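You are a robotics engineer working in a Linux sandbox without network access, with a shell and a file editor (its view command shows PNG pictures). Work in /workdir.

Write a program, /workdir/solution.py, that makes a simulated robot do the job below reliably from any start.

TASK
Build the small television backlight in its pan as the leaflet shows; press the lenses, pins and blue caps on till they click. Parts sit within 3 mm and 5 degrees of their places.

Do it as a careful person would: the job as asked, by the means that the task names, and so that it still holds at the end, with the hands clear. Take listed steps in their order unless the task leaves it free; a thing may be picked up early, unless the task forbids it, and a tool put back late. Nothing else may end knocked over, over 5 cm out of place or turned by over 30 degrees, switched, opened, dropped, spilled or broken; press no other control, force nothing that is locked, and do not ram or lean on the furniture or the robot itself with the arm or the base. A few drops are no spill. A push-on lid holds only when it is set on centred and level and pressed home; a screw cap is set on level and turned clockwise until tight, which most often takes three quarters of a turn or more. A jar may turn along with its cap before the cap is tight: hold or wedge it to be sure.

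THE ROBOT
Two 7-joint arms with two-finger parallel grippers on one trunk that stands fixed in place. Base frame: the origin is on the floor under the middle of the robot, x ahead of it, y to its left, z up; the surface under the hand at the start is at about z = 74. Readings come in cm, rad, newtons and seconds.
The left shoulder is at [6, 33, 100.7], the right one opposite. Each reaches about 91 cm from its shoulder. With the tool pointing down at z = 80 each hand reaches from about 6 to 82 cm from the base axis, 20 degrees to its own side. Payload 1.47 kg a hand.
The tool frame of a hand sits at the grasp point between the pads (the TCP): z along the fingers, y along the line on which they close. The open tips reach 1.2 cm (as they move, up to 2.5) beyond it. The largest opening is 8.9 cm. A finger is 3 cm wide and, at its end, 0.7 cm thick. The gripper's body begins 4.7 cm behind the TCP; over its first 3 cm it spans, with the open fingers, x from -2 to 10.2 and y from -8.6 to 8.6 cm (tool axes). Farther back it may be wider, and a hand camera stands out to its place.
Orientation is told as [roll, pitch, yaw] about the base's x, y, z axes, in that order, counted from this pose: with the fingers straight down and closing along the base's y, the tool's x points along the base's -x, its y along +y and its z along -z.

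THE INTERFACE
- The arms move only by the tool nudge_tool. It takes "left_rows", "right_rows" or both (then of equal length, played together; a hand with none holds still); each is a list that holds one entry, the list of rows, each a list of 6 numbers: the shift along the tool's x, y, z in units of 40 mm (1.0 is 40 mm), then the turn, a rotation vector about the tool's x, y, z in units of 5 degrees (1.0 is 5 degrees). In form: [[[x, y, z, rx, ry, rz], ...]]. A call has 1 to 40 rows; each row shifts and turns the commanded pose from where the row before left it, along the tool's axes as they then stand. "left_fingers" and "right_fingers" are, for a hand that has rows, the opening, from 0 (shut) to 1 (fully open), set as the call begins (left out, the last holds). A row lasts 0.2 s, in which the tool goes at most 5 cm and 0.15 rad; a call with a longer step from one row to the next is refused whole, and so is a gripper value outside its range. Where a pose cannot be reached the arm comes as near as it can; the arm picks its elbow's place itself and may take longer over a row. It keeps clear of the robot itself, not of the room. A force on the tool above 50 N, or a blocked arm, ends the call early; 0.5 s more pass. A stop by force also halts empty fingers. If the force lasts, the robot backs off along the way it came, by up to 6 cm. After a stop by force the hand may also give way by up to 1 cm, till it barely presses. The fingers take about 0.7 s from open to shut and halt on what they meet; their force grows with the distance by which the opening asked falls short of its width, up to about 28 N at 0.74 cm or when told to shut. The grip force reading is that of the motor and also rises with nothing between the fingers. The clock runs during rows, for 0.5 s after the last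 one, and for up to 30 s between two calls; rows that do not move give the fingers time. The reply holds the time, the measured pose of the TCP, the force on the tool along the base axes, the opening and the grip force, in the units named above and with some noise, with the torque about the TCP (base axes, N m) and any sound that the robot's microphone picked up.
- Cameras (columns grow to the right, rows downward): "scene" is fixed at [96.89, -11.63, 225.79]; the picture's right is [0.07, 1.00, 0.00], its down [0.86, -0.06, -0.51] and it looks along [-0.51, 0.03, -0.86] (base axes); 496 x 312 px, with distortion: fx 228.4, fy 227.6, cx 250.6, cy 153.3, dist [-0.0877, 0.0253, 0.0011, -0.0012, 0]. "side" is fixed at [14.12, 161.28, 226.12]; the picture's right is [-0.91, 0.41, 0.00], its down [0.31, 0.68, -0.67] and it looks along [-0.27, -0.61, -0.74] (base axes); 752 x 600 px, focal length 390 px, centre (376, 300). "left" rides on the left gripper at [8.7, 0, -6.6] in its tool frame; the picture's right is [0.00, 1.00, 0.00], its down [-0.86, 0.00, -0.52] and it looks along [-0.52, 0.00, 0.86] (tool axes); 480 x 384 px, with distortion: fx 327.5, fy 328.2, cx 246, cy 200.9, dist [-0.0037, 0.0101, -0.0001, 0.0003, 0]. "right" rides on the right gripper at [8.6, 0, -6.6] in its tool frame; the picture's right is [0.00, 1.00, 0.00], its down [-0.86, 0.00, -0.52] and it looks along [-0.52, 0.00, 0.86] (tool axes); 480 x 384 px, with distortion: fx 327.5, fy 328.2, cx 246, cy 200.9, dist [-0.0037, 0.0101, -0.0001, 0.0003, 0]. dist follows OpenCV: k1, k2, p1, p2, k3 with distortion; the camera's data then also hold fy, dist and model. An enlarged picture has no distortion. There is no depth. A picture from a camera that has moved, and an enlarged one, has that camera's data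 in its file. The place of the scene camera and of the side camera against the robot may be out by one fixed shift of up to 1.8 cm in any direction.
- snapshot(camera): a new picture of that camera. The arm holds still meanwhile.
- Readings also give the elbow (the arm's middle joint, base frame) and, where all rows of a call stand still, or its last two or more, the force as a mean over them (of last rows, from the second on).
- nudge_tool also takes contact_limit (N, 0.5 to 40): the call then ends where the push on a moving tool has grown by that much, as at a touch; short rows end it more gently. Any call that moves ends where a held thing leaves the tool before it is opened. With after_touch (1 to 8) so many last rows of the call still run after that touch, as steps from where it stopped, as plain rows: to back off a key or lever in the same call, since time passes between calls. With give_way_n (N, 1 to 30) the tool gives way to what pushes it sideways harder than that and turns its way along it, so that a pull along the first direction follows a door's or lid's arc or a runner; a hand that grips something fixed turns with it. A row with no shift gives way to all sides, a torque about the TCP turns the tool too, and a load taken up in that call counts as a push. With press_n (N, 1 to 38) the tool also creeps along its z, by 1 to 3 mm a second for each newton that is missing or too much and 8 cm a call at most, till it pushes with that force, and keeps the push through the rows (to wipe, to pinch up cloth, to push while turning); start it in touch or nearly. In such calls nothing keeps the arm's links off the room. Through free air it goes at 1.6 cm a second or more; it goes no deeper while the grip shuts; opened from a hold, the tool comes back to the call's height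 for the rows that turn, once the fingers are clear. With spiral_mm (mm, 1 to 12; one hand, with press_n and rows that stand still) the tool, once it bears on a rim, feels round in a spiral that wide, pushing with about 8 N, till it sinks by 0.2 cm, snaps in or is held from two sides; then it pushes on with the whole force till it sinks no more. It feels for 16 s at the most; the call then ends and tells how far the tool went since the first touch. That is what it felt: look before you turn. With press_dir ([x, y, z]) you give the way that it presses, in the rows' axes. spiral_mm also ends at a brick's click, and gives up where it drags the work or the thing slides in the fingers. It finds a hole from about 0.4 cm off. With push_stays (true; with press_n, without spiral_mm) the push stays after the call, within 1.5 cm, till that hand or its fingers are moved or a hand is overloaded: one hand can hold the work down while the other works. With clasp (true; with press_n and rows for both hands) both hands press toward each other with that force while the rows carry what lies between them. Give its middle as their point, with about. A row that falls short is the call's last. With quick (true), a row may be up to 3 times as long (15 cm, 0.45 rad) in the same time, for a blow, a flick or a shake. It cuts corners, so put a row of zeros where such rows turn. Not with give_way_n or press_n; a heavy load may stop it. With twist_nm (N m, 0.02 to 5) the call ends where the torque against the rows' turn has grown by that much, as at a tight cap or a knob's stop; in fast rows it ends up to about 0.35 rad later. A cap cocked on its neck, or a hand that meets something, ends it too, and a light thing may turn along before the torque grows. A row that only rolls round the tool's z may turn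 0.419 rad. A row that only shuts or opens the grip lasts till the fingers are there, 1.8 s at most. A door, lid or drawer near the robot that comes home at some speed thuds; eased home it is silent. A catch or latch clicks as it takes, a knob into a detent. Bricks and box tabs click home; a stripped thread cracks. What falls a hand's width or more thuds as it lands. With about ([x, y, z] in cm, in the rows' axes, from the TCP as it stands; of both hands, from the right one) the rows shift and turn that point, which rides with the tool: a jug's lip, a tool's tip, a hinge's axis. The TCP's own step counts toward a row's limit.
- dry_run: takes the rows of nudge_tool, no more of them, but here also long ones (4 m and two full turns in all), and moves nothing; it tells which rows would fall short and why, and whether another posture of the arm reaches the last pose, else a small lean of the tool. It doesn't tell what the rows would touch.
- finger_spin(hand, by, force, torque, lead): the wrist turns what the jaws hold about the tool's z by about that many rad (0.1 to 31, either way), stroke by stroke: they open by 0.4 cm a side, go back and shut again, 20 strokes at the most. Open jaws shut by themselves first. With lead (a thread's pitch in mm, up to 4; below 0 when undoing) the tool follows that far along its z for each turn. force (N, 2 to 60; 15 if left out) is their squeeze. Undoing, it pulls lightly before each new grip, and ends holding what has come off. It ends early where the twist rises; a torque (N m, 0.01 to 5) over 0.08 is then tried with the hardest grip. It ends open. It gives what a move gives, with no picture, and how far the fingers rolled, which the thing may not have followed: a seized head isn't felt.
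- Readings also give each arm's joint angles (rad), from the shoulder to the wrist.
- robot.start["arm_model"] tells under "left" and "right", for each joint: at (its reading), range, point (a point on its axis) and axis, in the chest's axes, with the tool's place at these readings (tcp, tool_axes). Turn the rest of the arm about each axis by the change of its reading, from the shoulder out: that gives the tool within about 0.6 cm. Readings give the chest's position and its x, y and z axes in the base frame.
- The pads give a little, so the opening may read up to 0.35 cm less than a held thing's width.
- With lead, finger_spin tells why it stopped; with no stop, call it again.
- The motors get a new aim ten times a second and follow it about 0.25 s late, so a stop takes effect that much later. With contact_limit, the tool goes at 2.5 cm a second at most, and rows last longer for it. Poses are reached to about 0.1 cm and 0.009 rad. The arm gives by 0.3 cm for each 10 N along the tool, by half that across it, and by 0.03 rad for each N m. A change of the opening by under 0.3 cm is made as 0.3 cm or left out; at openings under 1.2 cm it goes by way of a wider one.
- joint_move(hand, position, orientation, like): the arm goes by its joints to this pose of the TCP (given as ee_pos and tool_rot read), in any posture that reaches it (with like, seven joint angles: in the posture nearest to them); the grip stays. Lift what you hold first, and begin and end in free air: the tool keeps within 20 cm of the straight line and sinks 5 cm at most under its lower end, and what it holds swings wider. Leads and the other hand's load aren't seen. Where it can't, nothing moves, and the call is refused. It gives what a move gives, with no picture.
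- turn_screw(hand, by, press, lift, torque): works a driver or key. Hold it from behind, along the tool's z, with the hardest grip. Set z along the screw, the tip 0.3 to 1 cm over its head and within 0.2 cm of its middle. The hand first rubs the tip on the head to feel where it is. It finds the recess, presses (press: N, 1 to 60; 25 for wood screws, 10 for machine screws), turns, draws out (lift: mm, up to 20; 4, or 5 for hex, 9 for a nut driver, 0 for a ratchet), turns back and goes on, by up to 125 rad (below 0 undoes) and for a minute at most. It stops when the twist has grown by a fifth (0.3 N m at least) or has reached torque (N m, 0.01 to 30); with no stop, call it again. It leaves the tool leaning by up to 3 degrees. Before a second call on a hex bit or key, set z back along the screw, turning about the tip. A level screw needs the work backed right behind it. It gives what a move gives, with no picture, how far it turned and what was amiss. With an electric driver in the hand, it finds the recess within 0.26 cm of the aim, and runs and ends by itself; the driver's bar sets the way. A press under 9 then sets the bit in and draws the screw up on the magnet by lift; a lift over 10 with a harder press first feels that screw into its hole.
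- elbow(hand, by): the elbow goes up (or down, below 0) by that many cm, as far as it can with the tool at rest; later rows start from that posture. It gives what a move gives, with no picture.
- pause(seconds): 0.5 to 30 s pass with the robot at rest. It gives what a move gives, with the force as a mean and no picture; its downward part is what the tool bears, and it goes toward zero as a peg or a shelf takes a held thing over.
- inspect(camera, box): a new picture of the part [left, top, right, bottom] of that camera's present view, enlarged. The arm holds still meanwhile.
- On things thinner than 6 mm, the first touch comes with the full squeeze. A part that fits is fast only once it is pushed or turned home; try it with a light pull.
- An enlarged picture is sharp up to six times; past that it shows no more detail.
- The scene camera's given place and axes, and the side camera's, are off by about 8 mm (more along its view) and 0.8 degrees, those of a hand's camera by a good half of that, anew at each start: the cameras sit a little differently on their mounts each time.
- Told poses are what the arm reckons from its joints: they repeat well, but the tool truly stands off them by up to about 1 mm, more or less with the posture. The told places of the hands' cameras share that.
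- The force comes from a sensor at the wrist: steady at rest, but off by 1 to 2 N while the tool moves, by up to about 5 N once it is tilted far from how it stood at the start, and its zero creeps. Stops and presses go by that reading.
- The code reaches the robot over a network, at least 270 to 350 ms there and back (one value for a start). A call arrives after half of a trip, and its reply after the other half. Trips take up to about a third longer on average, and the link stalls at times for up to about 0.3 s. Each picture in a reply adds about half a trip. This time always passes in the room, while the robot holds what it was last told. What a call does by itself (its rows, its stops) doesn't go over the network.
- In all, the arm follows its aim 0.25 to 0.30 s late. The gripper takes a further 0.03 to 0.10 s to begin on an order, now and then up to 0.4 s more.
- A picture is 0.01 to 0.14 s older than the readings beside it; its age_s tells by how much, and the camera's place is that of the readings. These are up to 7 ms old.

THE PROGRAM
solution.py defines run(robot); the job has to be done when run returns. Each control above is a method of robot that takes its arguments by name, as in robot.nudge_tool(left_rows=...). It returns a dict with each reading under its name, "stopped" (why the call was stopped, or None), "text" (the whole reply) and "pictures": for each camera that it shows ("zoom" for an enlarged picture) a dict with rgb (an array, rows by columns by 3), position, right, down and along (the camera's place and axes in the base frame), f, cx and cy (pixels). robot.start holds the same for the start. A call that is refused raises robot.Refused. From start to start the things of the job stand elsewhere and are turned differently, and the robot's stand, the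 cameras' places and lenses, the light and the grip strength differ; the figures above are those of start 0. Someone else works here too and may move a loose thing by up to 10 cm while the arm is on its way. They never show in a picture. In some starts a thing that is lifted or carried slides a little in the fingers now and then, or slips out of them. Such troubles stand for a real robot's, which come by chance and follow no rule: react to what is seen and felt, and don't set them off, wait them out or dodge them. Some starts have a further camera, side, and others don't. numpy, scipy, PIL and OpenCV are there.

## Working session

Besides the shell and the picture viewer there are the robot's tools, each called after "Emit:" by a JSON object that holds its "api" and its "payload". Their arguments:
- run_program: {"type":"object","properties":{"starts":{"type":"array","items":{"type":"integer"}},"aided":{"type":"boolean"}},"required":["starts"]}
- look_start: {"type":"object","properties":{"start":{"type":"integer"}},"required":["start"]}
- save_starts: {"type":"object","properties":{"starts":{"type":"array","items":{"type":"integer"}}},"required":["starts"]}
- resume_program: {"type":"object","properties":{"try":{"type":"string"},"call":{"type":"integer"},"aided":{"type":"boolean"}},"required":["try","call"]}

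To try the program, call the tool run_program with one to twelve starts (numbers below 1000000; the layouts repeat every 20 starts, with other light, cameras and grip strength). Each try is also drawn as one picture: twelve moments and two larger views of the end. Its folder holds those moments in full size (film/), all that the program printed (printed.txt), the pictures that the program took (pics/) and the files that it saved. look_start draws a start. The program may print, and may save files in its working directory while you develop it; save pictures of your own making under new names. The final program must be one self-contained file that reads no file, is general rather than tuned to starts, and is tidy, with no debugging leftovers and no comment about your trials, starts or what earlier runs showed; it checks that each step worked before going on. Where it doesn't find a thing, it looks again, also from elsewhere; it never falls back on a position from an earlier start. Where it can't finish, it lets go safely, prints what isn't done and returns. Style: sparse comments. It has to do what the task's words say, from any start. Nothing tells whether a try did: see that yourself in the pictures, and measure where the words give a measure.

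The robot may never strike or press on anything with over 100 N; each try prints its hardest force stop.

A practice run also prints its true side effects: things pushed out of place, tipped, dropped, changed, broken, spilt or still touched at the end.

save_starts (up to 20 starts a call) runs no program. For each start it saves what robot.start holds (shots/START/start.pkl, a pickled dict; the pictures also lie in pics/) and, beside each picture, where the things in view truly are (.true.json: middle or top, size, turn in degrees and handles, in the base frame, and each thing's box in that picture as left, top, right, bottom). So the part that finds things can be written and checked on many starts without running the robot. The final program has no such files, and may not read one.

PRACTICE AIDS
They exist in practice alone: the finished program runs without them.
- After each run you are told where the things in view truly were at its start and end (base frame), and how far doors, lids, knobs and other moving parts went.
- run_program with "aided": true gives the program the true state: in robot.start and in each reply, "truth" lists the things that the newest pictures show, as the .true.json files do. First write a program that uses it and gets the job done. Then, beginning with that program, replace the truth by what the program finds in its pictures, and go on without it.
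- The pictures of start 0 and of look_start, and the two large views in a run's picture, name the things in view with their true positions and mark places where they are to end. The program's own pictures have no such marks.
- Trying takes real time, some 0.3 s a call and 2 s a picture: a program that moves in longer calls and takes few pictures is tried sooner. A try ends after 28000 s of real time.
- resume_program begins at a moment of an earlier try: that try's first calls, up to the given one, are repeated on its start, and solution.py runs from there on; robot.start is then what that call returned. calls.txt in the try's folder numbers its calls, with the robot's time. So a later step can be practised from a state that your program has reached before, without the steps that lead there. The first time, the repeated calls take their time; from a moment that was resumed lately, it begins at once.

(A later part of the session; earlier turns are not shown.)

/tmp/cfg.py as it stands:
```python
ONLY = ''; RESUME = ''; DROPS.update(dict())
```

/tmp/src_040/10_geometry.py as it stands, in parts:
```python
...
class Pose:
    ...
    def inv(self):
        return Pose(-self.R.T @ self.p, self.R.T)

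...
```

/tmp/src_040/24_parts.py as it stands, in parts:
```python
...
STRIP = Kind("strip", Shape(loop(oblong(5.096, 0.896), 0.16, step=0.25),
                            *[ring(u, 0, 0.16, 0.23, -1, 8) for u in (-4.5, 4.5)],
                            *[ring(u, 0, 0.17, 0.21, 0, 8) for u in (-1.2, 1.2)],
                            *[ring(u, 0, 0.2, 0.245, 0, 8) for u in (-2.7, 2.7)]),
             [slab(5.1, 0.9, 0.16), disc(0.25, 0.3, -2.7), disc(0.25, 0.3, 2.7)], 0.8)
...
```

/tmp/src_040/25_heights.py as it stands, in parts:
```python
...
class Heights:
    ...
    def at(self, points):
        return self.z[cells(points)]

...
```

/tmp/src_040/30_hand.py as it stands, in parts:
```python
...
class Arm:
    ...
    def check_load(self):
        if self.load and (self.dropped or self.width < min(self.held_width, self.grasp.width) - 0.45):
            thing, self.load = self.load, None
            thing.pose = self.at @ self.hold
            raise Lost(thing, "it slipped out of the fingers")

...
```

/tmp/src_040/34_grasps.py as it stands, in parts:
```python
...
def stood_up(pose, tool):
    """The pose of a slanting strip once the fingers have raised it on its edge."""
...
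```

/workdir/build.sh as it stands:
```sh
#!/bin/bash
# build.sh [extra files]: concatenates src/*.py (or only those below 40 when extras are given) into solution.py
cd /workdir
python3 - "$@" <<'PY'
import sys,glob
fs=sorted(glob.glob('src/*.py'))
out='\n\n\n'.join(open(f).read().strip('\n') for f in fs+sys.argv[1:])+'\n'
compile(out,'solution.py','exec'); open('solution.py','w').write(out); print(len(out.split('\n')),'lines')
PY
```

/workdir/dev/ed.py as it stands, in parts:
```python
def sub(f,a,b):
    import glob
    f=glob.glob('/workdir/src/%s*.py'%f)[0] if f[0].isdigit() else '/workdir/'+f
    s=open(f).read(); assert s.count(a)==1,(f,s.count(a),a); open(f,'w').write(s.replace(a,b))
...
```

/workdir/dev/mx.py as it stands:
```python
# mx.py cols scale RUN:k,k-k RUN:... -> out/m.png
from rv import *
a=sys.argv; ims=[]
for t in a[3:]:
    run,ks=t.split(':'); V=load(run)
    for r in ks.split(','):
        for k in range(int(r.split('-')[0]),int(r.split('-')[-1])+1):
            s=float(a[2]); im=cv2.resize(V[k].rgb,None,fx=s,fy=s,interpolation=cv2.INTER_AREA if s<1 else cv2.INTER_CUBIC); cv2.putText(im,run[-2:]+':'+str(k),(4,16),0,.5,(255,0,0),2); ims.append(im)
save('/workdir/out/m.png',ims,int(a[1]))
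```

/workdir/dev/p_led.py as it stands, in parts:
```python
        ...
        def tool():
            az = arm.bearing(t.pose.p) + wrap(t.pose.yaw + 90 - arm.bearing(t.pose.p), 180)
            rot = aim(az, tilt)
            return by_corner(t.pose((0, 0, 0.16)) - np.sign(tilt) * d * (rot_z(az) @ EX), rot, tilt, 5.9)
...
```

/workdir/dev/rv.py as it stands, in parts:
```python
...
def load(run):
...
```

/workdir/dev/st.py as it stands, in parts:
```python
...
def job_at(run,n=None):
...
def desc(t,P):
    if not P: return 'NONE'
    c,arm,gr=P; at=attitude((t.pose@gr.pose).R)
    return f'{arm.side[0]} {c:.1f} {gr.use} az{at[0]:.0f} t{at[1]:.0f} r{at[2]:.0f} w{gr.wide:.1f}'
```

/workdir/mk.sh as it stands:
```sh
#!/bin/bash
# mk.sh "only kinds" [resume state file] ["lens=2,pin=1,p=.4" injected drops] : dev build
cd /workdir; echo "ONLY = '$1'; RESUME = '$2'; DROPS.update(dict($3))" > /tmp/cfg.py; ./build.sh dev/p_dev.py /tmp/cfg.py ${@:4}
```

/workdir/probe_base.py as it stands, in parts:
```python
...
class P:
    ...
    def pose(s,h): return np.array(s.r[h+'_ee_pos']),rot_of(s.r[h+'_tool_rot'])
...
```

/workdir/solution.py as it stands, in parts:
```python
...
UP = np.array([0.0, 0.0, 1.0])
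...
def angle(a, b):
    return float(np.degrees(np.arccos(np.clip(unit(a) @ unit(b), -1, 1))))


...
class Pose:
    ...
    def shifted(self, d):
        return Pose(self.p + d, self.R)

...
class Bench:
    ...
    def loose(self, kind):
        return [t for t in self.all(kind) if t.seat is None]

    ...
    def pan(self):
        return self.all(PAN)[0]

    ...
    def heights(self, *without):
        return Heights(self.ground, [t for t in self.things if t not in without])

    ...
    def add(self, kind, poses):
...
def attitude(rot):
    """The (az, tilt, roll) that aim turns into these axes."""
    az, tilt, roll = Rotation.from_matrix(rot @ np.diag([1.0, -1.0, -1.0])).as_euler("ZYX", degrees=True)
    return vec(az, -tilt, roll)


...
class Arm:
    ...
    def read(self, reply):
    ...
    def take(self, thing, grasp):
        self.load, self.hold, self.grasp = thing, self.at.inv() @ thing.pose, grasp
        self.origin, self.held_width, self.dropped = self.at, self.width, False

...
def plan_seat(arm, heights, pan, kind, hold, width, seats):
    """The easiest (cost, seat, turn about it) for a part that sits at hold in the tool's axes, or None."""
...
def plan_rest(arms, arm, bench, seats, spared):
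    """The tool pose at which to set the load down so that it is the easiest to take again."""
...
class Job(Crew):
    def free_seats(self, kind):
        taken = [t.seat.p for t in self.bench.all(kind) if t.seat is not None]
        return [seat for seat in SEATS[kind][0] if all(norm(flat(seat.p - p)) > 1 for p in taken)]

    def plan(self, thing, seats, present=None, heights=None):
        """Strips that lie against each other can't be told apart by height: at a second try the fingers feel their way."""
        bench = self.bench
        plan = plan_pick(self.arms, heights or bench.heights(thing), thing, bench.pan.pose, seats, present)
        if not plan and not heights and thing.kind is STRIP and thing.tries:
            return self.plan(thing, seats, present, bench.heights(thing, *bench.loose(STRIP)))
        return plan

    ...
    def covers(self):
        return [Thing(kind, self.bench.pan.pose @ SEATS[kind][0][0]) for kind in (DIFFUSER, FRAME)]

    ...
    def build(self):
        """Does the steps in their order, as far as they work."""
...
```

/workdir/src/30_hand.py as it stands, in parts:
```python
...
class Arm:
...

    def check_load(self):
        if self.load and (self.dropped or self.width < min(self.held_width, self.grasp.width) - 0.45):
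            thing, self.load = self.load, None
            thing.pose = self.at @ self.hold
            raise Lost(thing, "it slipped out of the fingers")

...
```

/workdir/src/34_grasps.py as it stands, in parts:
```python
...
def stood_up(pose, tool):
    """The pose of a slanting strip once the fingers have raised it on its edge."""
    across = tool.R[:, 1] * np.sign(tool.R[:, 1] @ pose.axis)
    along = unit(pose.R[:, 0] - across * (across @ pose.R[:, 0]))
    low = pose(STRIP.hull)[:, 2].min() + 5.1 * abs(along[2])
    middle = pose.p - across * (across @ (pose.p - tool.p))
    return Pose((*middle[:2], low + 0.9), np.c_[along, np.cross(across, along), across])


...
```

```bash
cd /workdir; cat dev/t_search.py; cat dev/st.py | head -50; cat dev/rv.py; ls runs | tail -12; grep -n "search\|slipped\|pick\|state" runs/040_start153/printed.txt | head -60
```

```text
# offline nearby search for lost round parts
from t_round import *
from st import job_at
import re,gzip
def searches(pattern,kind):
    out=[]
    for d in sorted(glob.glob('/workdir/runs/'+pattern)):
        try: M=pickle.load(open(d+'/measured.pkl','rb'))
        except Exception: continue
        L=open(d+'/printed.txt').read().split('\n')
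        for i,l in enumerate(L):
            if l.startswith(kind+': it slipped'):
                j=next((j for j in range(i,len(L)) if 'search '+kind in L[j]),None)
                c=j and next((int(x.split()[2]) for x in L[j:] if x.startswith('## checkpoint')),None)
                if not c: continue
                ks=[int(re.search(r'pic (\d+)',x).group(1)) for x in L[i:j] if '(pic ' in x][:3]
                s=pickle.load(gzip.open(d+f'/state_{c}.pkl')); V=load(d.split('/')[-1])
                about=np.mean([V[k].at_height(V[k].c,74) for k in ks],0)+vec(1,0,4)
                last=max(n for n,t in enumerate(s['things']) if t[0]==kind) if '[]' not in L[j] else None
                known=[Pose(*t[1]).p for n,t in enumerate(s['things']) if t[0]==kind and n!=last]
                cand=[m[4] for m in M if m[0]==kind and m[4] and m[1][0]>ks[0] and all(norm(flat(np.array(m[4][0])-p))>1.2 for p in known)
                      and not any(n==kind and norm(flat(p[0]-m[4][0]))<.6 for n,p in m[5]) and norm(flat(np.array(m[4][0])-about))<13]
                if d.endswith('027_start63') and ks[0]==99: cand=[([68.8,13.2,74.8],30,0)]
                if cand: out.append(dict(run=d.split('/')[-1],ks=ks,c=c,last=last,about=about,t=cand[0]))
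    return out
def one(s):
    G['print']=lambda *a,**k:None; G['CLEAR']=len(sys.argv)<4
    J=job_at(s['run'],s['c']); b=J.bench; V=load(s['run']); K=KINDS[kind]
    if s['last'] is not None: b.things.pop(s['last'])
    views=[V[k] for k in s['ks']]; t0=time.time()
    F=sorted(b.candidates(views,K,s['about']) if hasattr(b,'candidates') else b.find_round(views,K,True,s['about'])+b.find_round(views,K,False,s['about']),key=lambda p:-p.score)
    F=[p for p in distinct(F,.9) if p.score+.005*distance(p,s['about'])>.45]
    e=[norm(flat(p(K.middle)-s['t'][0])) for p in F]; r=next((i for i,x in enumerate(e) if x<1.2),-1)
    return r,'%s %s z%.1f t%d d%.0f rank %d err %.1f | %s %.0fs'%(s['run'][:3]+s['run'][-2:],s['ks'][0],s['t'][0][2],s['t'][1],norm(flat(s['about']-s['t'][0])),r,e[r] if r>=0 else 9,' '.join('%.2f%s'%(p.score,'*'*(i==r)) for i,p in enumerate(F[:6])),time.time()-t0)
if __name__=='__main__':
    kind=sys.argv[1]; S=searches(sys.argv[2] if len(sys.argv)>2 else '02[57]*',kind)
    with mp.Pool(2) as p: R=p.map(one,S,1)
    for r in R: print(r[1])
    print(len(R),[sum(r[0]==k for r in R) for k in (0,1,2,3,-1)])
from shapefit import *
import gzip,glob,time
class R: Refused=KeyError
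def job_at(run,n=None):
    d=glob.glob(f'/workdir/runs/{run}*')[0]
    f=d+f'/state_{n}.pkl' if n else max(glob.glob(d+'/state_*.pkl'),key=lambda f:int(f.split('_')[-1][:-4]))
    s=pickle.load(gzip.open(f)); r=R(); r.start=s['start']; J=Job(r); b=J.bench
    K={k.name:k for k in list(COUNTS)+[BLOCK]}
    b.table,b.bare,b.covered,g=s['maps']; b.level[:]=b.table; b.ground=np.where(g>b.table+.2,g,b.table).astype(np.float32)
    for name,pose,seat,tries,missed in s['things']:
        t=Thing(K[name],Pose(*pose)); t.seat=seat and Pose(*seat); b.things.append(t)
    return J
def desc(t,P):
    if not P: return 'NONE'
    c,arm,gr=P; at=attitude((t.pose@gr.pose).R)
    return f'{arm.side[0]} {c:.1f} {gr.use} az{at[0]:.0f} t{at[1]:.0f} r{at[2]:.0f} w{gr.wide:.1f}'
# helpers to replay a run's pictures: V=load('015'); V[k] is the View of picture k
import sys,glob,pickle,json,gzip; sys.path.insert(0,'/workdir/dev')
from shapefit import *
def load(run):
    d=glob.glob(f'/workdir/runs/{run}*')[0]
    fs=[f for f in sorted(glob.glob(d+'/pics/*.png'),key=lambda f:int(f.split('/')[-1].split('_')[0])) if '/000_' not in f]
    class L(dict):
        def __missing__(s,k):
            _,side,pose,tool,f,c,dist,width=[c for c in cams if c[0]==k][0][:8]
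            last=[c for c in cams if c[1]==side][-1]; P=Pose(*tool)@Pose(*last[3]).inv()@Pose(*last[2]); pose=(P.p,P.R); R=pose[1]
            v=View(dict(rgb=cv2.imread(fs[k-1-skip])[...,::-1],f=f[0],fy=f[1],cx=c[0]+.5,cy=c[1]+.5,dist=dist,position=pose[0],right=R[:,0],down=R[:,1],along=R[:,2]))
            v.tool=Pose(*tool); v.width=width; v.side=side
            for low,high in hand_boxes(width)[:8]: v.cover(v.tool(box_points(low-.02,high+.02,9.0)))
            s[k]=v; return v
    cams=pickle.load(open(d+'/cams.pkl','rb')); skip=cams[-1][0]-len(fs)
    o=L(); o.dir=d; o.n=cams[-1][0]; return o
def sheet(run,ks,cols=3,scale=1.0,out='/workdir/out/m.png'):
    V=load(run); ims=[]
    for k in ks:
        im=cv2.resize(V[k].rgb,None,fx=scale,fy=scale,interpolation=cv2.INTER_AREA if scale<1 else cv2.INTER_CUBIC); cv2.putText(im,str(k),(4,16),0,.55,(255,0,0),2); ims.append(im)
    save(out,ims,cols)
if __name__=='__main__':
    a=sys.argv; ks=[]
    for t in a[4:]: ks+=list(range(int(t.split('-')[0]),int(t.split('-')[-1])+1))
    sheet(a[1],ks,int(a[2]),float(a[3]))
039_start154
039_start156
040_start144
040_start146
040_start149
040_start150
040_start153
040_start155
040_start158
040_start159
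040_start162
040_start171
18:   pick strip right fit 2.2 [ 60.9 -37.2  77.7] [-43.  29.   0.]
38:   pick strip right fit 3.0 [ 59.7 -22.   77.6] [86. 22. -0.]
47:strip: it slipped out of the fingers
51:   search strip [(array([ 74.5, -24. ,  74.9]), 0.72)]
58:   pick strip right fit 2.4 [ 73.3 -23.5  77.7] [  5.  31. -12.]
70:strip: it slipped out of the fingers
74:   search strip []
85:   search strip []
103:   search strip []
110:   pick strip right fit 2.2 [52.3 10.7 76.8] [90. 29. -0.]
119:strip: it slipped out of the fingers
123:   search strip [(array([ 75.2, -11.9,  74.8]), 0.55)]
130:   pick strip right fit 3.0 [ 73.4 -12.4  77.5] [ 4. 25.  6.]
141:   pick strip right fit 2.9 [ 56.9 -32.1  76.7] [-20.  22.  -0.]
160:   search strip [(array([ 74.6, -25. ,  74.8]), 0.67), (array([ 75. , -23.6,  75.1]), 0.49)]
186:   search strip [(array([ 74.9, -23.7,  75.2]), 0.46)]
205:   search strip [(array([ 74.6, -23.6,  74.9]), 0.48)]
224:   search strip [(array([ 74.5, -23.9,  74.9]), 0.68)]
```

```bash
cd /workdir; sed -n 58,160p runs/040_start153/printed.txt | cut -c1-170; ls runs/040_start153
```

```text
   pick strip right fit 2.4 [ 73.3 -23.5  77.7] [  5.  31. -12.]
      short -0.12 False width 1.79 [-0.5  1.3  0. ]
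         (pic 27 call 84)
      hold firm 0.72 [-0.08 -0.04  0.  ] -0.67 loose 0.81 [-0.11 -0.06 -0.19] [ 3.95 -0.77  2.97]
         (pic 28 call 87)
      hold firm 0.79 [-0.   -0.01  0.  ] -0.02 loose 0.79 [-0.01  0.    0.01] [3.94 0.02 2.27]
         (pic 29 call 88)
      pan 0.90 [0.01 0.02 0.14] 0.01 0.14
      aim [ 1. 30. -6.] [-0.03  0.04  0.04] [0.07 0.25 0.18]
      sway 0.99 [-2.6 -1.9 10.5]
      down 1.09 [-0.1 -1.9  2.6]
      circled 1.08 [ 1.1 -1.7  0.3]
strip: it slipped out of the fingers
         (pic 30 call 97)
         (pic 31 call 99)
         (pic 32 call 101)
   search strip []
         (pic 33 call 104)
         (pic 34 call 106)
         (pic 35 call 108)
         (pic 36 call 111)
         (pic 37 call 114)
         (pic 38 call 116)
         (pic 39 call 118)
         (pic 40 call 120)
         (pic 41 call 122)
         (pic 42 call 124)
   search strip []
         (pic 43 call 127)
         (pic 44 call 130)
         (pic 45 call 132)
         (pic 46 call 134)
         (pic 47 call 136)
         (pic 48 call 138)
         (pic 49 call 141)
         (pic 50 call 143)
         (pic 51 call 145)
         (pic 52 call 147)
         (pic 53 call 149)
         (pic 54 call 151)
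         (pic 55 call 153)
         (pic 56 call 155)
         (pic 57 call 157)
         (pic 58 call 159)
         (pic 59 call 161)
   search strip []
## checkpoint 161 t 306 done 1
         (pic 60 call 163)
         (pic 61 call 165)
      strip 0.9 2 [52.27 12.82 73.95] 0.9117022917050043
      level 0.88 [52.27 12.81 74.  ]
      grounded 0.0
   pick strip right fit 2.2 [52.3 10.7 76.8] [90. 29. -0.]
      short 0.18 True width 1.76 [-0.7  0.1  2.4]
         (pic 62 call 174)
      hold firm 0.88 [-0.07  0.04  0.  ] 0.28 loose 0.90 [-0.07  0.04 -0.04] [ 0.37 -0.03 -0.11]
         (pic 63 call 177)
      hold firm 0.75 [-0. -0.  0.] 0.06 loose 0.78 [-0.   -0.   -0.08] [ 0.6  -0.72  0.25]
         (pic 64 call 178)
      pan 0.93 [0.02 0.2  0.14] -0.2 0.1
         (nudge_tool 179: ['stopped in row 8 (right hand): the held thing left the tool; the commanded pose is now the measured one'])
strip: it slipped out of the fingers
         (pic 65 call 185)
         (pic 66 call 187)
         (pic 67 call 189)
   search strip [(array([ 75.2, -11.9,  74.8]), 0.55)]
## checkpoint 189 t 361 done 1
         (pic 68 call 191)
         (pic 69 call 193)
      strip 0.82 2 [ 75.27 -11.96  74.89] 5.663670218402875
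      level 0.55 [ 75.15 -11.88  74.55]
      grounded 0.01
   pick strip right fit 3.0 [ 73.4 -12.4  77.5] [ 4. 25.  6.]
      short -0.01 True width 1.79 [0.5 1.9 3.4]
         (pic 70 call 201)
      hold firm 0.68 [-0.13  0.05  0.  ] 0.19 loose 0.82 [-0.17  0.11 -0.17] [11.96 -1.42  4.61]
   set down [ 57.09 -31.35  76.78] [-15.    23.03 -13.66] 0.00011459665254114654
## checkpoint 207 t 402 done 1
         (pic 71 call 209)
         (pic 72 call 211)
      strip 0.94 2 [ 58.58 -32.73  74.06] 1.524876620310975
      level 0.9 [ 58.57 -32.72  74.  ]
      grounded 0.0
   pick strip right fit 2.9 [ 56.9 -32.1  76.7] [-20.  22.  -0.]
         (nudge_tool 216: ['stopped in row 3 (right hand): the held thing left the tool; the commanded pose is now the measured one'])
      short 0.19 True width 1.76 [-0.3  0.7  0.2]
         (pic 73 call 219)
      hold firm 0.91 [-0.09  0.04  0.  ] 1.45 loose 0.92 [-0.1   0.04 -0.02] [ 0.93 -0.22 -1.2 ]
         (pic 74 call 222)
      hold firm 0.77 [-0.  0.  0.] -0.05 loose 0.79 [-0.01  0.01 -0.09] [-0.35 -0.81 -0.06]
         (pic 75 call 223)
      pan 0.88 [ 0.01 -0.03  0.13] -0.03 0.11
      aim [-4. 22. -0.] [ 0.32 -0.17  0.74] [-0.13 -0.34 -0.32]
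      sway 1.49 [ 0.2  0.8 -0.3]
      down 0.26 [0.1 0.8 0.4]
         (pic 76 call 234)
      lit 0
      seated 0.33 pan 0.93 [[0.33, -0.09, -0.19], [0.33, -0.08, -0.19], [0.35, -0.09, -0.1], [0.35, -0.08, -0.1]]
strip: it isn't in its place
         (pic 77 call 236)
         (pic 78 call 238)
         (pic 79 call 240)
   search strip [(array([ 74.6, -25. ,  74.8]), 0.67), (array([ 75. , -23.6,  75.1]), 0.49)]
calls.txt
cams.pkl
film
film.png
measured.pkl
pics
printed.txt
solution.py
state_161.pkl
state_189.pkl
state_207.pkl
state_23.pkl
state_240.pkl
state_244.pkl
state_248.pkl
state_275.pkl
state_279.pkl
state_303.pkl
state_307.pkl
state_334.pkl
state_46.pkl
state_74.pkl
```

```bash
cd /workdir/dev; OMP_NUM_THREADS=1 python3 mx.py 3 1.0 040_start153:30-32,75,76,77
```

```text
(no output)
```

View /workdir/out/m.png

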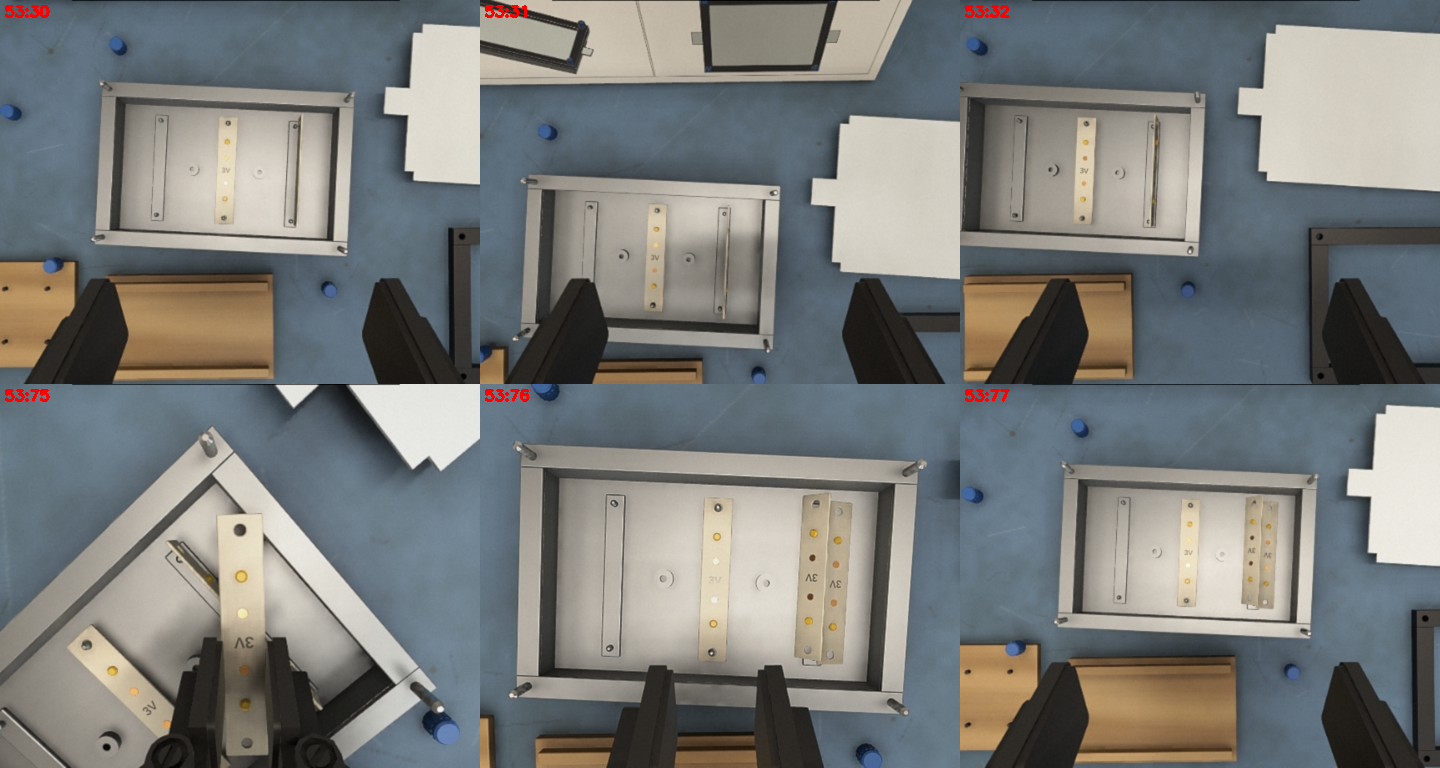

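```bash
cd /workdir; sed -n 86,100p runs/040_start153/calls.txt | cut -c1-260; cat dev/p_dev.py | head -90; grep -B6 "strip: it slipped" runs/03[5-9]*/printed.txt runs/040*/printed.txt | grep -c circled
```

```text
86 166.1 s nudge_tool
87 166.4 s inspect
88 166.9 s snapshot
89 169.6 s nudge_tool
90 174.8 s nudge_tool
91 176.7 s nudge_tool
92 182.8 s nudge_tool
93 184.5 s nudge_tool
94 186.2 s nudge_tool
95 188.1 s nudge_tool
96 189.8 s nudge_tool
97 190.1 s snapshot
98 191.9 s nudge_tool
99 192.2 s snapshot
100 193.8 s nudge_tool
import pickle, os, time, traceback
np.set_printoptions(precision=2, suppress=True, linewidth=200)
PATIENCE, MINUTES = 12, 48
KINDS = {k.name: k for k in list(COUNTS) + [BLOCK]}


class Proxy:
    def __init__(self, robot):
        self._r, self.n, self.start, self.Refused, self.k, self.cams = robot, 0, robot.start, robot.Refused, 0, []

    def __getattr__(self, name):
        def call(**kw):
            self.n += 1
            self.t0 = self.__dict__.get("t0", time.time())
            if time.time() - self.t0 > 60 * MINUTES or self.n > self.__dict__.get("n0", 0) + 1700:
                raise SystemError("dev time cap")
            r = getattr(self._r, name)(**kw)
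            if name in ("snapshot", "inspect"):
                self.k += 1
                self.truth = r.get("truth")
                print(f"         (pic {self.k} call {self.n})")
            else:
                more = [l for l in r["text"].splitlines() if not l.startswith(("left_", "right_", "chest ", "time:", "stops so far")) and "joints allow" not in l and "changed by as much" not in l and l.strip()]
                if more:
                    print(f"         ({name} {self.n}: {more})"[:400])
            return r
        return call


P2 = lambda p: None if p is None else (p.p, p.R)
Q2 = lambda t: None if t is None else Pose(*t)


def checkpoint(self):
    b = self.bench
    if any(a.load for a in self.arms):
        return
    state = dict(n=self.robot.n, things=[(t.kind.name, P2(t.pose), P2(t.seat), t.tries, [P2(m) for m in t.missed]) for t in b.things],
                 maps=(b.table, b.bare, b.covered, b.ground.astype(np.float16)), busy=self.busy and self.busy.side, start=self.start0,
                 arms=[(P2(a.fix), P2(a.goal), P2(a.at), a.width, a.asked, a.joints) for a in self.arms])
    import gzip
    pickle.dump(state, gzip.open(f"state_{self.robot.n}.pkl", "wb", 1))
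    self.idle = getattr(self, "idle", 0) + 1 if getattr(self, "done", -1) == sum(t.seat is not None for t in b.things) else 0
    self.done = sum(t.seat is not None for t in b.things)
    if self.idle >= PATIENCE:
        raise SystemError("dev abort")
    print(f"## checkpoint {self.robot.n} t {max(a.reply.get('time', 0) for a in self.arms):.0f} done {self.done}")


Job.checkpoint = checkpoint
_picture = Arm.picture


def picture(self, *a, **k):
    v = _picture(self, *a, **k)
    v.k = self.robot.k
    self.robot.cams.append((self.robot.k, self.side, P2(v.pose), P2(v.tool), v.f, v.c, v.dist, self.width))
    pickle.dump(self.robot.cams, open("cams.pkl", "wb"))
    return v


Arm.picture = picture
_remeasure, MEASURED, JOB = remeasure, [], []
NAMES = dict(lens="round lens", pin="support pin", cap="blue push cap", strip="strip")


def true_near(kind, p):
    truth = [t for t in JOB[0].robot.__dict__.get("truth") or [] if NAMES.get(kind.name, kind.name) in t["name"] and "centre" in t]
    t = min(truth, key=lambda t: norm(np.array(t["centre"]) - p), default=None)
    return t and (t["centre"], t.get("tilt"), t.get("yaw"))


def remeasure(thing, heights, *more):
    found, t = _remeasure(thing, heights, *more), true_near(thing.kind, thing.middle)
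    MEASURED.append((thing.kind.name, [v.k for v in thing.views], P2(thing.pose), P2(found), t,
                     [(o.kind.name, P2(o.pose)) for o in JOB[0].bench.things if o is not thing]))
    pickle.dump(MEASURED, open("measured.pkl", "wb"))
    if t and (found is None or norm(found(thing.kind.middle) - t[0]) > 0.25 or abs(angle(found.axis, UP) - t[1]) > 12):
        print("      TRUE", t)
    return found


_search = Crew.search


def search(self, kind):
    about = self.bench.last_seen.get(kind)
    ok = _search(self, kind)
    if ok and self.robot.__dict__.get("truth"):
        t = self.bench.all(kind)[-1]
2
```

```bash
cd /workdir; for f in runs/0[34]*/printed.txt; do grep -H -A2 "circled" $f | grep -B2 "strip:" | cut -c1-170; done | head -40; echo; grep -h "strip: it slipped" -B3 runs/0[34]*/printed.txt | grep -v "pic " | cut -c1-150 | head -150
```

```text
runs/031_start111/printed.txt:      circled 0.49 [0.6 0.1 1.1]
runs/031_start111/printed.txt-strip: it slipped out of the fingers
runs/036_start133/printed.txt:      circled 0.38 [-0.5 -0.7  1.6]
runs/036_start133/printed.txt-strip: it slipped out of the fingers
runs/040_start153/printed.txt:      circled 1.08 [ 1.1 -1.7  0.3]
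runs/040_start153/printed.txt-strip: it slipped out of the fingers

      hold firm 0.74 [-0.    0.15  0.  ] 2.76 loose 0.76 [ 0.01  0.15 -0.05] [ 2.16 -0.2  -1.97]
         (nudge_tool 91: ['stopped in row 11 (left hand): the held thing left the tool; the commanded pose is now the measured one'])
strip: it slipped out of the fingers
--
      pan 0.95 [-0.04 -0.02  0.09] 0.02 0.16
         (nudge_tool 116: ['stopped in row 8 (right hand): the held thing left the tool; the commanded pose is now the measured one'])
strip: it slipped out of the fingers
--
   pick strip right fit 5.6 [71.8 -6.3 77.3] [ 8. 29.  0.]
      short 0.04 True width 1.85 [-0.5 -0.4  4.7]
         (nudge_tool 163: ['stopped in row 4 (right hand): the held thing left the tool; the commanded pose is now the measured one'])
strip: it slipped out of the fingers
--
      hold firm 0.91 [-0.09 -0.01  0.  ] -1.48 loose 0.92 [-0.09 -0.01 -0.05] [-0.8  -0.16  1.25]
         (nudge_tool 62: ['stopped in row 13 (right hand): the held thing left the tool; the commanded pose is now the measured one'])
strip: it slipped out of the fingers
--
      sway 0.84 [ 0.6  0.  -0.7]
      down 0.5 [0.6 0.  0.2]
      circled 0.49 [0.6 0.1 1.1]
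strip: it slipped out of the fingers
--
      pan 0.92 [0.01 0.02 0.08] -0.1 0.07
         (nudge_tool 119: ['stopped in row 8 (left hand): the held thing left the tool; the commanded pose is now the measured one'])
strip: it slipped out of the fingers
--
      hold firm 0.87 [-0.04  0.01  0.  ] 1.33 loose 0.88 [-0.04  0.   -0.02] [-0.96  0.63 -1.63]
         (nudge_tool 55: ['stopped in row 7 (right hand): the held thing left the tool; the commanded pose is now the measured one'])
strip: it slipped out of the fingers
--
      hold firm 0.78 [-0.05  0.05  0.  ] -2.57 loose 0.88 [-0.07  0.05 -0.12] [ 1.5  -0.28  3.71]
         (nudge_tool 52: ['stopped in row 9 (left hand): the held thing left the tool; the commanded pose is now the measured one'])
strip: it slipped out of the fingers
--
      hold firm 0.91 [-0.09 -0.19  0.  ] 0.33 loose 0.92 [-0.12 -0.1  -0.04] [ 0.26 -0.14 -0.49]
   set down [49.6   1.   81.05] [-105.   84.   -0.] 68.09590010262565
         (nudge_tool 104: ['stopped in row 22 (left hand): the held thing left the tool; the commanded pose is now the measured one'])
strip: it slipped out of the fingers
--
      pan 0.93 [-0.07 -0.08 -0.06] -0.01 0.58
         (nudge_tool 65: ['stopped in row 8 (right hand): the held thing left the tool; the commanded pose is now the measured one'])
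strip: it slipped out of the fingers
--
      pan 0.93 [0.03 0.1  0.05] -0.19 0.14
         (nudge_tool 74: ['stopped in row 8 (right hand): the held thing left the tool; the commanded pose is now the measured one'])
strip: it slipped out of the fingers
--
      hold firm 0.19 [ 0.05 -0.09  0.  ] 2.67 loose 0.78 [-0.18  0.34  0.  ] [ 4.36 -2.96  2.96]
   set down [ 59.11 -28.81  76.77] [-45.    30.96 -16.54] 179.9998854065279
         (nudge_tool 121: ['stopped in row 18 (right hand): the held thing left the tool; the commanded pose is now the measured one'])
strip: it slipped out of the fingers
--
      hold firm 0.89 [0.07 0.08 0.  ] -0.14 loose 0.92 [ 0.07  0.07 -0.05] [0.57 0.08 0.49]
         (nudge_tool 112: ['stopped in row 3 (right hand): the held thing left the tool; the commanded pose is now the measured one'])
strip: it slipped out of the fingers
--
      pan 0.94 [-0.04  0.01  0.1 ] 0.04 0.09
         (nudge_tool 86: ['stopped in row 7 (right hand): the held thing left the tool; the commanded pose is now the measured one'])
strip: it slipped out of the fingers
--
   pick strip right fit 2.4 [ 68.9 -10.9  76.7] [27. 22. -0.]
      short 0.30 True width 1.39 [ 1.4 -0.3  3.5]
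         (nudge_tool 62: ['stopped in row 4 (right hand): the held thing left the tool; the commanded pose is now the measured one'])
strip: it slipped out of the fingers
--
   pick strip left shift 24.5 [ 63.6 -12.2  77.3] [-109.   45.   14.]
      short -0.14 False width 1.75 [ 0.1 -0.1  0.3]
         (nudge_tool 36: ['stopped in row 4 (left hand): the held thing left the tool; the commanded pose is now the measured one'])
strip: it slipped out of the fingers
--
      hold firm 0.91 [-0.04  0.01  0.  ] -0.15 loose 0.91 [-0.04  0.01 -0.03] [ 0.12 -0.06  0.24]
         (nudge_tool 179: ['stopped in row 10 (right hand): the held thing left the tool; the commanded pose is now the measured one'])
strip: it slipped out of the fingers
--
      short -0.04 False width 1.80 [ 0.2 -0.6  0.5]
      hold firm 0.83 [-0.08 -0.04  0.  ] 1.0 loose 0.87 [-0.08 -0.05 -0.05] [-0.18  0.69 -1.06]
strip: it slipped out of the fingers
--
      sway 0.59 [ 0.2 -0.6  0.1]
      down 0.37 [ 0.2 -0.6  0.3]
      circled 0.38 [-0.5 -0.7  1.6]
strip: it slipped out of the fingers
--
      hold firm 0.90 [0.04 0.06 0.  ] -0.75 loose 0.92 [ 0.04  0.06 -0.05] [-0.73 -0.12  0.46]
         (nudge_tool 124: ['stopped in row 10 (right hand): the held thing left the tool; the commanded pose is now the measured one'])
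strip: it slipped out of the fingers
--
      pan 0.91 [-0.01  0.02 -0.01] -0.02 0.28
         (nudge_tool 65: ['stopped in row 8 (right hand): the held thing left the tool; the commanded pose is now the measured one'])
strip: it slipped out of the fingers
--
      hold firm 0.85 [-0.1  0.1  0. ] -0.8 loose 0.86 [-0.1   0.1   0.01] [ 1.09 -0.35  1.53]
         (nudge_tool 143: ['stopped in row 11 (right hand): the held thing left the tool; the commanded pose is now the measured one'])
strip: it slipped out of the fingers
--
      pan 0.94 [-0.01 -0.01  0.08] 0.02 0.11
         (nudge_tool 218: ['stopped in row 7 (right hand): the held thing left the tool; the commanded pose is now the measured one'])
strip: it slipped out of the fingers
--
      hold firm 0.78 [-0.    0.03  0.  ] 1.84 loose 0.77 [-0.02  0.03 -0.02] [ 0.79 -0.3  -1.61]
   set down [48.27 -1.73 76.43] [ 15.    25.09 -36.93] 57.00000000007443
         (nudge_tool 89: ['stopped in row 5 (left hand): the held thing left the tool; the commanded pose is now the measured one'])
strip: it slipped out of the fingers
--
      hold firm 0.83 [-0.1 -0.1  0. ] -4.57 loose 0.92 [-0.09 -0.11  0.11] [3.17 0.82 6.97]
         (nudge_tool 41: ['stopped in row 18 (right hand): the held thing left the tool; the commanded pose is now the measured one'])
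strip: it slipped out of the fingers
--
   pick strip right fit 1.4 [ 50.2 -33.9  77.4] [29. 24.  1.]
      short -0.12 False width 1.81 [ 0.3 -0.5  0. ]
         (nudge_tool 124: ['stopped in row 4 (right hand): the held thing left the tool; the commanded pose is now the measured one'])
strip: it slipped out of the fingers
--
      pan 0.91 [-0.01 -0.02  0.12] -0.01 0.17
         (nudge_tool 64: ['stopped in row 1 (right hand): the held thing left the tool; the commanded pose is now the measured one'])
strip: it slipped out of the fingers
--
      sway 0.99 [-2.6 -1.9 10.5]
      down 1.09 [-0.1 -1.9  2.6]
      circled 1.08 [ 1.1 -1.7  0.3]
strip: it slipped out of the fingers
--
      pan 0.93 [0.02 0.2  0.14] -0.2 0.1
         (nudge_tool 179: ['stopped in row 8 (right hand): the held thing left the tool; the commanded pose is now the measured one'])
strip: it slipped out of the fingers
--
      hold firm 0.90 [ 0.2  -0.03  0.  ] -1.41 loose 0.91 [ 0.2  -0.04  0.02] [-1.09 -0.2   1.02]
         (nudge_tool 62: ['stopped in row 2 (left hand): the held thing left the tool; the commanded pose is now the measured one'])
strip: it slipped out of the fingers
--
      pan 0.90 [-0.15 -0.13 -0.03] -0.02 0.05
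         (nudge_tool 46: ['stopped in row 6 (left hand): the held thing left the tool; the commanded pose is now the measured one'])
strip: it slipped out of the fingers
--
      pan 0.94 [-0.02 -0.    0.07] 0.06 0.15
         (nudge_tool 205: ['stopped in row 4 (right hand): the held thing left the tool; the commanded pose is now the measured one'])
strip: it slipped out of the fingers
--
      hold firm 0.91 [-0.03  0.08  0.  ] -1.05 loose 0.91 [-0.04  0.07 -0.01] [0.09 0.49 1.38]
   set down [ 49.85 -59.54  76.93] [-75.    37.18  -0.12] 0.00011459665254114654
         (nudge_tool 328: ['stopped in row 20 (right hand): the held thing left the tool; the commanded pose is now the measured one'])
strip: it slipped out of the fingers
```

```bash
cd /workdir/dev; cat ed.py; python3 - <<'E'
from ed import *
sub('30','''    def check_load(self):
        if self.load and (''','''    def check_load(self):
        if self.load and self.load.kind is STRIP and not self.dropped and 0.08 < self.width < 0.5 < self.grasp.width:
            self.hold = self.at.inv() @ stood_up(self.at @ self.hold, self.at)
            self.held_width = self.grasp.width = self.width
        if self.load and (''')
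sub('34','''"""The pose of a slanting strip once the fingers have raised it on its edge."""
    across = tool.R[:, 1] * np.sign(tool.R[:, 1] @ pose.axis)''','''"""The pose of a strip once the fingers have raised it on its edge."""
    across = tool.R[:, 1] * np.copysign(1, tool.R[:, 1] @ pose.axis)''')
E
cd ..; sed -n 90,200p dev/p_dev.py; ./mk.sh "strip" /workdir/runs/040_start153/state_74.pkl
```

```text
def sub(f,a,b):
    import glob
    f=glob.glob('/workdir/src/%s*.py'%f)[0] if f[0].isdigit() else '/workdir/'+f
    s=open(f).read(); assert s.count(a)==1,(f,s.count(a),a); open(f,'w').write(s.replace(a,b))
def cut(f,a,b,new):
    """replaces from a up to (not including) b; b None = end of file"""
    import glob
    f=glob.glob('/workdir/src/%s*.py'%f)[0] if f[0].isdigit() else '/workdir/'+f
    s=open(f).read(); assert s.count(a)==1,(f,s.count(a),a); i=s.index(a); j=len(s) if b is None else s.index(b,i+1); open(f,'w').write(s[:i]+new+s[j:])
        t = self.bench.all(kind)[-1]
        true = true_near(kind, t.middle)
        if not true or norm(t.middle - true[0]) > 0.7:
            print("      TRUE?", true, about is not None and true_near(kind, about))
    return ok


Crew.search = search
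_play, DROPS = Arm.play, {}


def play(self, poses, width=None, rest=0, **options):
    poses = list(poses)
    rng = DROPS.setdefault("rng", np.random.default_rng(int(1e4 * abs(self.shoulder.sum() + self.mount.p.sum())) + self.robot.n))
    if self.load and len(poses) > 5 and not options and DROPS.get(self.load.kind.name, 0) > 0 and rng.random() < DROPS.get("p", 0.4):
        DROPS[self.load.kind.name] -= 1
        _play(self, poses[:rng.integers(len(poses) // 2, len(poses) + 1)])
        print("   DEV DROP at", self.at(self.hold.p))
        _play(self, [], width=self.width + 1.2, rest=3)
        _play(self, [], width=0, rest=3)
        self.dropped = True
        return False
    return _play(self, poses, width, rest, **options)


Arm.play = play


def restore(robot, path):
    import gzip
    s = pickle.load(gzip.open(path, "rb"))
    robot.start, robot.n, robot.n0 = s["start"], s["n"], s["n"]
    job = Job(robot)
    b = job.bench
    b.table, b.bare, b.covered, ground = s["maps"]
    b.level[:] = b.table
    b.ground = np.where(ground > b.table + 0.2, ground, b.table).astype(np.float32)
    for name, pose, seat, tries, missed in s["things"]:
        t = Thing(KINDS[name], Q2(pose))
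        t.seat, t.tries, t.missed = Q2(seat), tries, [Q2(m) for m in missed]
        b.things.append(t)
    for a, (fix, goal, at, a.width, a.asked, a.joints) in zip(job.arms, s["arms"]):
        a.fix, a.goal, a.at, a.calibrated = Q2(fix), Q2(goal), Q2(at), True
        if a.side == s["busy"]:
            job.busy = a
    job.start0 = s["start"]
    return job


def run(robot):
    robot = Proxy(robot)
    if RESUME:
        job = restore(robot, RESUME)
        JOB.append(job)
    else:
        job = Job(robot)
        JOB.append(job)
        job.start0 = {k: v for k, v in robot.start.items() if k != "truth"}
        job.start0["pictures"] = {k: robot.start["pictures"][k] for k in ("left", "right")}
        job.survey()
        print([(t.kind.name, t.pose.p.round(1).tolist()) for t in job.bench.things if t.kind in (STRIP, PIN, CAP)], {k.name: job.bench.missing(k) for k in COUNTS if job.bench.missing(k)})
        job.checkpoint()
    try:
        for kind in STEPS:
            if kind.name in ONLY or not ONLY:
                if kind is DIFFUSER and job.free_seats(kind):
                    job.clear_rim()
                if not job.install(kind):
                    break
        job.finish()
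    except SystemError as e:
        print(e)
    except Exception:
        print(traceback.format_exc())
    print("\n" * 3 + " " * 2600 + "END", {k.name: len(job.free_seats(k)) for k in STEPS if job.free_seats(k)})


def true_strip(self):
    if not PEEK:
        return
    self.robot.snapshot(camera=self.busy.side)
    pan = self.bench.pan.pose
    print("      PEEK", self.busy.force, [(t["name"][:12], t["centre"], t.get("tilt"), t.get("yaw")) for t in self.robot.truth or [] if "centre" in t and norm(vec(*t["centre"]) - pan.p) < 11 and ("light strip" in t["name"] or "pan" in t["name"])])


Job.true_strip, PEEK = true_strip, False
2745 lines
```

Emit:
{"api": "resume_program", "payload": {"try": "040_start153", "call": 74, "aided": true}}

```text
start 153: the program ran to its end; ended at 228 s after 50 calls; force stops 0; side effects: none; picture: runs/041_start153/film.png
truly, at the start (base frame, cm): small backlight pan middle [74.8, -17.7, 76.3], turned -93.0 degrees; short light strip middle [52.2, 12.9, 74.2], turned -179.0 degrees; short light strip middle [59.8, -19.1, 75.0], turned 176.0 degrees; short light strip middle [63.9, -40.0, 75.1], turned -132.0 degrees; small white reflector middle [78.8, 17.4, 74.9], turned -91.0 degrees; small diffuser middle [80.2, -45.4, 76.1], turned -94.0 degrees; black panel frame middle [61.9, -50.5, 74.4], turned 90.0 degrees; round lens middle [58.6, 19.5, 75.8], turned -90.0 degrees; round lens middle [58.6, 15.5, 75.8], turned -90.0 degrees; round lens middle [58.6, 11.5, 75.8], turned -90.0 degrees; round lens middle [63.6, 19.5, 75.8], turned -90.0 degrees; round lens middle [63.6, 15.5, 75.8], turned -90.0 degrees; round lens middle [63.6, 11.5, 75.8], turned -90.0 degrees; support pin middle [72.3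, 22.2, 74.5], turned 33.0 degrees; support pin middle [69.3, 15.4, 74.5], turned 110.0 degrees; blue push cap middle [63.4, -27.3, 74.6], turned -155.0 degrees
truly, at the end (base frame, cm): small backlight pan middle [74.8, -17.7, 76.3], turned -93.0 degrees; short light strip middle [74.5, -24.0, 74.9], turned 87.0 degrees; short light strip middle [75.1, -11.3, 74.9], turned 87.0 degrees; short light strip middle [74.8, -17.7, 74.9], turned -92.0 degrees; small white reflector middle [78.8, 17.4, 74.9], turned -91.0 degrees; small diffuser middle [80.2, -45.4, 76.1], turned -94.0 degrees; black panel frame middle [61.9, -50.5, 74.4], turned 90.0 degrees; round lens middle [58.6, 19.5, 75.8], turned -90.0 degrees; round lens middle [58.6, 15.5, 75.8], turned -90.0 degrees; round lens middle [58.6, 11.5, 75.8], turned -90.0 degrees; round lens middle [63.6, 19.5, 75.8], turned -90.0 degrees; round lens middle [63.6, 15.5, 75.8], turned -90.0 degrees; round lens middle [63.6, 11.5, 75.8], turned -90.0 degrees; support pin middle [72.3, 22.2, 74.5], turned 33.0 degrees; support pin middle [69.3, 15.4, 74.5], turned 110.0 degrees; blue push cap middle [63.4, -27.3, 74.6], turned -155.0 degrees
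                                                                                                                                                                                                                                                                                                                                                                                                                                                                                                                                                                                                                                                                                                                                                                                                                                                                                                                                                                                                                                                                                                                                                                                                                                                                                                                                                                                                                                                                                                                                                                                                                                                                                                                                                                                                                                                                                                                                                                                                                                                                                                                                                                                                                                                                                                                                                                                                                                                                                                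                     END {'lens': 6, 'reflector': 1, 'pin': 2, 'diffuser': 1, 'frame': 1, 'cap': 4}
```

```bash
cd /workdir; cut -c1-170 runs/041_start153/printed.txt | grep -v "pic " | head -50
```

```text
      strip 0.73 2 [ 74.53 -23.98  74.97] 9.10681157731856
      level 0.48 [ 74.47 -23.9   74.55]
      grounded -0.2
   pick strip right fit 2.3 [ 73.3 -23.5  77.6] [  4.  32. -10.]
      short -0.04 False width 1.79 [-0.3  1.6  0.2]
      hold firm 0.74 [-0.07 -0.01  0.  ] -0.62 loose 0.80 [-0.09 -0.02 -0.12] [ 2.41 -1.02  1.97]
      hold firm 0.68 [-0.01 -0.01  0.  ] 0.14 loose 0.72 [-0.02 -0.01 -0.09] [ 3.17 -0.51  1.6 ]
      pan 0.93 [0.01 0.01 0.11] 0.05 0.1
      aim [-3. 29.  0.] [-0.01 -0.01  0.03] [-0.24 -0.3   0.04]
      sway 0.13 [-1.5  2.3  0.8]
      down 0.13 [0.  2.3 0.1]
      lit 2
      seated 0.80 pan 0.93 [[-0.0, -0.04, -0.09], [-0.0, -0.04, -0.16], [0.01, -0.04, -0.11], [0.01, -0.04, -0.18]]
      lit 2
      seated 0.63 pan 0.93 [[0.0, -0.03, -0.21], [0.0, -0.04, -0.2], [-0.06, -0.03, -0.17], [-0.06, -0.04, -0.17]]
## checkpoint 99 t 182 done 2
      strip 0.92 2 [52.28 12.82 74.04] 0.6413256618570276
      level 0.9 [52.28 12.82 74.  ]
      grounded 0.0
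   pick strip right fit 2.5 [52.3 10.7 76.8] [90. 29.  0.]
      short 0.16 True width 1.76 [0.2 0.6 2. ]
      hold firm 0.89 [-0.    0.05  0.  ] 0.11 loose 0.91 [-0.    0.04 -0.04] [ 0.12  0.07 -0.07]
      hold firm 0.71 [ 0.01 -0.01  0.  ] -0.38 loose 0.77 [ 0.   -0.01 -0.13] [-0.99 -1.23 -0.29]
      pan 0.94 [ 0.02 -0.01  0.14] -0.08 0.11
      aim [-3. 29. -0.] [-0.03 -0.03 -0.07] [ 0.21  0.28 -0.26]
      sway 0.03 [-2.   2.7  0.5]
      down 0.01 [-1.5  1.9  2.7]
      lit 2
      seated 0.63 pan 0.93 [[-0.04, -0.03, -0.15], [-0.04, -0.03, -0.06], [-0.03, -0.03, -0.22], [-0.04, -0.03, -0.14]]
      lit 2
      seated 0.64 pan 0.93 [[-0.02, -0.04, -0.21], [-0.02, -0.04, -0.2], [-0.02, -0.04, -0.18], [-0.02, -0.04, -0.17]]
      lit 2
      seated 0.80 pan 0.93 [[0.01, -0.04, -0.1], [0.01, -0.04, -0.17], [0.01, -0.04, -0.1], [0.0, -0.04, -0.17]]
## checkpoint 123 t 224 done 3



                                                                                                                                                                          
```

```bash
cd /workdir; ./build.sh >/dev/null; cat > tidy.sh <<'E'
#!/bin/bash
cd /workdir; ./build.sh >/dev/null; grep -v '# DEV' solution.py > /tmp/tidy.py; python3 -m py_compile /tmp/tidy.py && cp /tmp/tidy.py solution.py; wc -l solution.py
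python3 -m pyflakes solution.py 2>/dev/null
python3 - <<'P'
import re,ast
s=open('/workdir/solution.py').read(); t=ast.parse(s)
names=set()
for n in ast.walk(t):
    if isinstance(n,(ast.FunctionDef,ast.ClassDef)): names.add(n.name)
    if isinstance(n,ast.Name) and isinstance(n.ctx,ast.Store): names.add(n.id)
    if isinstance(n,ast.Attribute) and isinstance(n.ctx,ast.Store): names.add(n.attr)
    if isinstance(n,ast.arg): names.add(n.arg)
loads={n.id for n in ast.walk(t) if isinstance(n,ast.Name) and isinstance(n.ctx,ast.Load)}|{n.attr for n in ast.walk(t) if isinstance(n,ast.Attribute) and isinstance(n.ctx,ast.Load)}
import builtins
print('unused',sorted(names-loads))
print('undefined',sorted({n.id for n in ast.walk(t) if isinstance(n,ast.Name)}-names-set(dir(builtins))))
for f in ast.walk(t):
    if isinstance(f,ast.FunctionDef):
        st={n.id for n in ast.walk(f) if isinstance(n,ast.Name) and isinstance(n.ctx,ast.Store)}|{a.arg for a in f.args.args}
        ld={n.id for n in ast.walk(f) if isinstance(n,ast.Name) and isinstance(n.ctx,ast.Load)}
        if st-ld-{'_','self'}: print(f.name,st-ld-{'_','self'})
print('longest',max(map(len,s.split('\n'))))
P
E
chmod +x tidy.sh; cd dev; head -20 shapefit.py; cat > t_edge.py <<'E'
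from st import *
J=job_at('040_start153',74); b=J.bench; arm=J.arms[1]
t=b.loose(STRIP)[0]; plan=J.plan(t,J.free_seats(STRIP)); print(desc(t,plan)); arm=plan[1]
t.pose=b.pan.pose@J.free_seats(STRIP)[0]; g=plan[2]
arm.at=arm.goal=(t.pose@g.pose).shifted(3*UP); t.pose=t.pose.shifted(3*UP); arm.width=1.8; arm.take(t,g); arm.width=.2; arm.check_load()
print(angle((arm.at@arm.hold).axis,UP),(arm.at@arm.hold).p,t.pose.p)
print(plan_seat(arm,b.heights(t),b.pan.pose,STRIP,arm.hold,arm.width,J.free_seats(STRIP)))
tool=plan_rest(J.arms,arm,b,J.free_seats(STRIP),J.covers()); print(tool.p,attitude(tool.R),angle((tool@arm.hold).axis,UP))
E
OMP_NUM_THREADS=1 python3 t_edge.py; cd ..; ./tidy.sh
```

```text
import sys; sys.path.insert(0,'/workdir/dev')
from data import *; from draw import *
globals().update(src())
np.set_printoptions(precision=3,suppress=True,linewidth=190)
def shapefit(groups, make, p0, sp, reaches=(0.3,0.15,0.08,0.08), verbose=True):
    """groups: list of dict(views, pose, pspread, fspread); make(p)->rows (same count for all p). Joint Gauss-Newton."""
    p=np.array(p0,float); sp=np.array(sp,float); n=len(p)
    for g in groups: g.setdefault('x',np.zeros(12))
    for reach in reaches:
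        H=np.diag(1/np.maximum(sp,1e-6)**2); b=-H@(p-p0); back=[]
        rows=make(p); dP=[(make(p+1e-4*np.eye(n)[j])[:,:3]-rows[:,:3])/1e-4 for j in range(n)]
        for g in groups:
            sg=np.maximum(np.r_[g['ps'],g['fs']],1e-6)
            rel=lambda v,x:(v.told@g.get('fix',Pose()).stepped(x[6:])).inv()@g['pose'].stepped(x[:6])
            Js=[];rs=[];ws=[]
            for v in g['views']:
                sh=Shape(np.c_[rows]); R=rel(v,g['x'])
                idx=np.flatnonzero(np.sum((R.inv().p-rows[:,:3])*rows[:,7:],1)>=0)
                q=R(rows[idx,:3]); idx=idx[v.holds(v.pixels(q),2)&(q[:,2]>2)]
                t=Trace(v,R,sh,reach)
r 0.9 fit az90 t27 r-0 w2.7
90.0 [ 74.488 -24.125  78.45 ] [ 74.488 -24.125  77.55 ]
None
[ 57.794 -34.101  76.399] [-30.     23.991  36.594] 57.000000000074415
2527 solution.py
unused ['_', '__call__', '__matmul__', 'run']
undefined ['Rotation', 'copy', 'cv2', 'functools', 'itertools', 'np', 'setback', 'trouble']
put_back {'thing'}
longest 161
```

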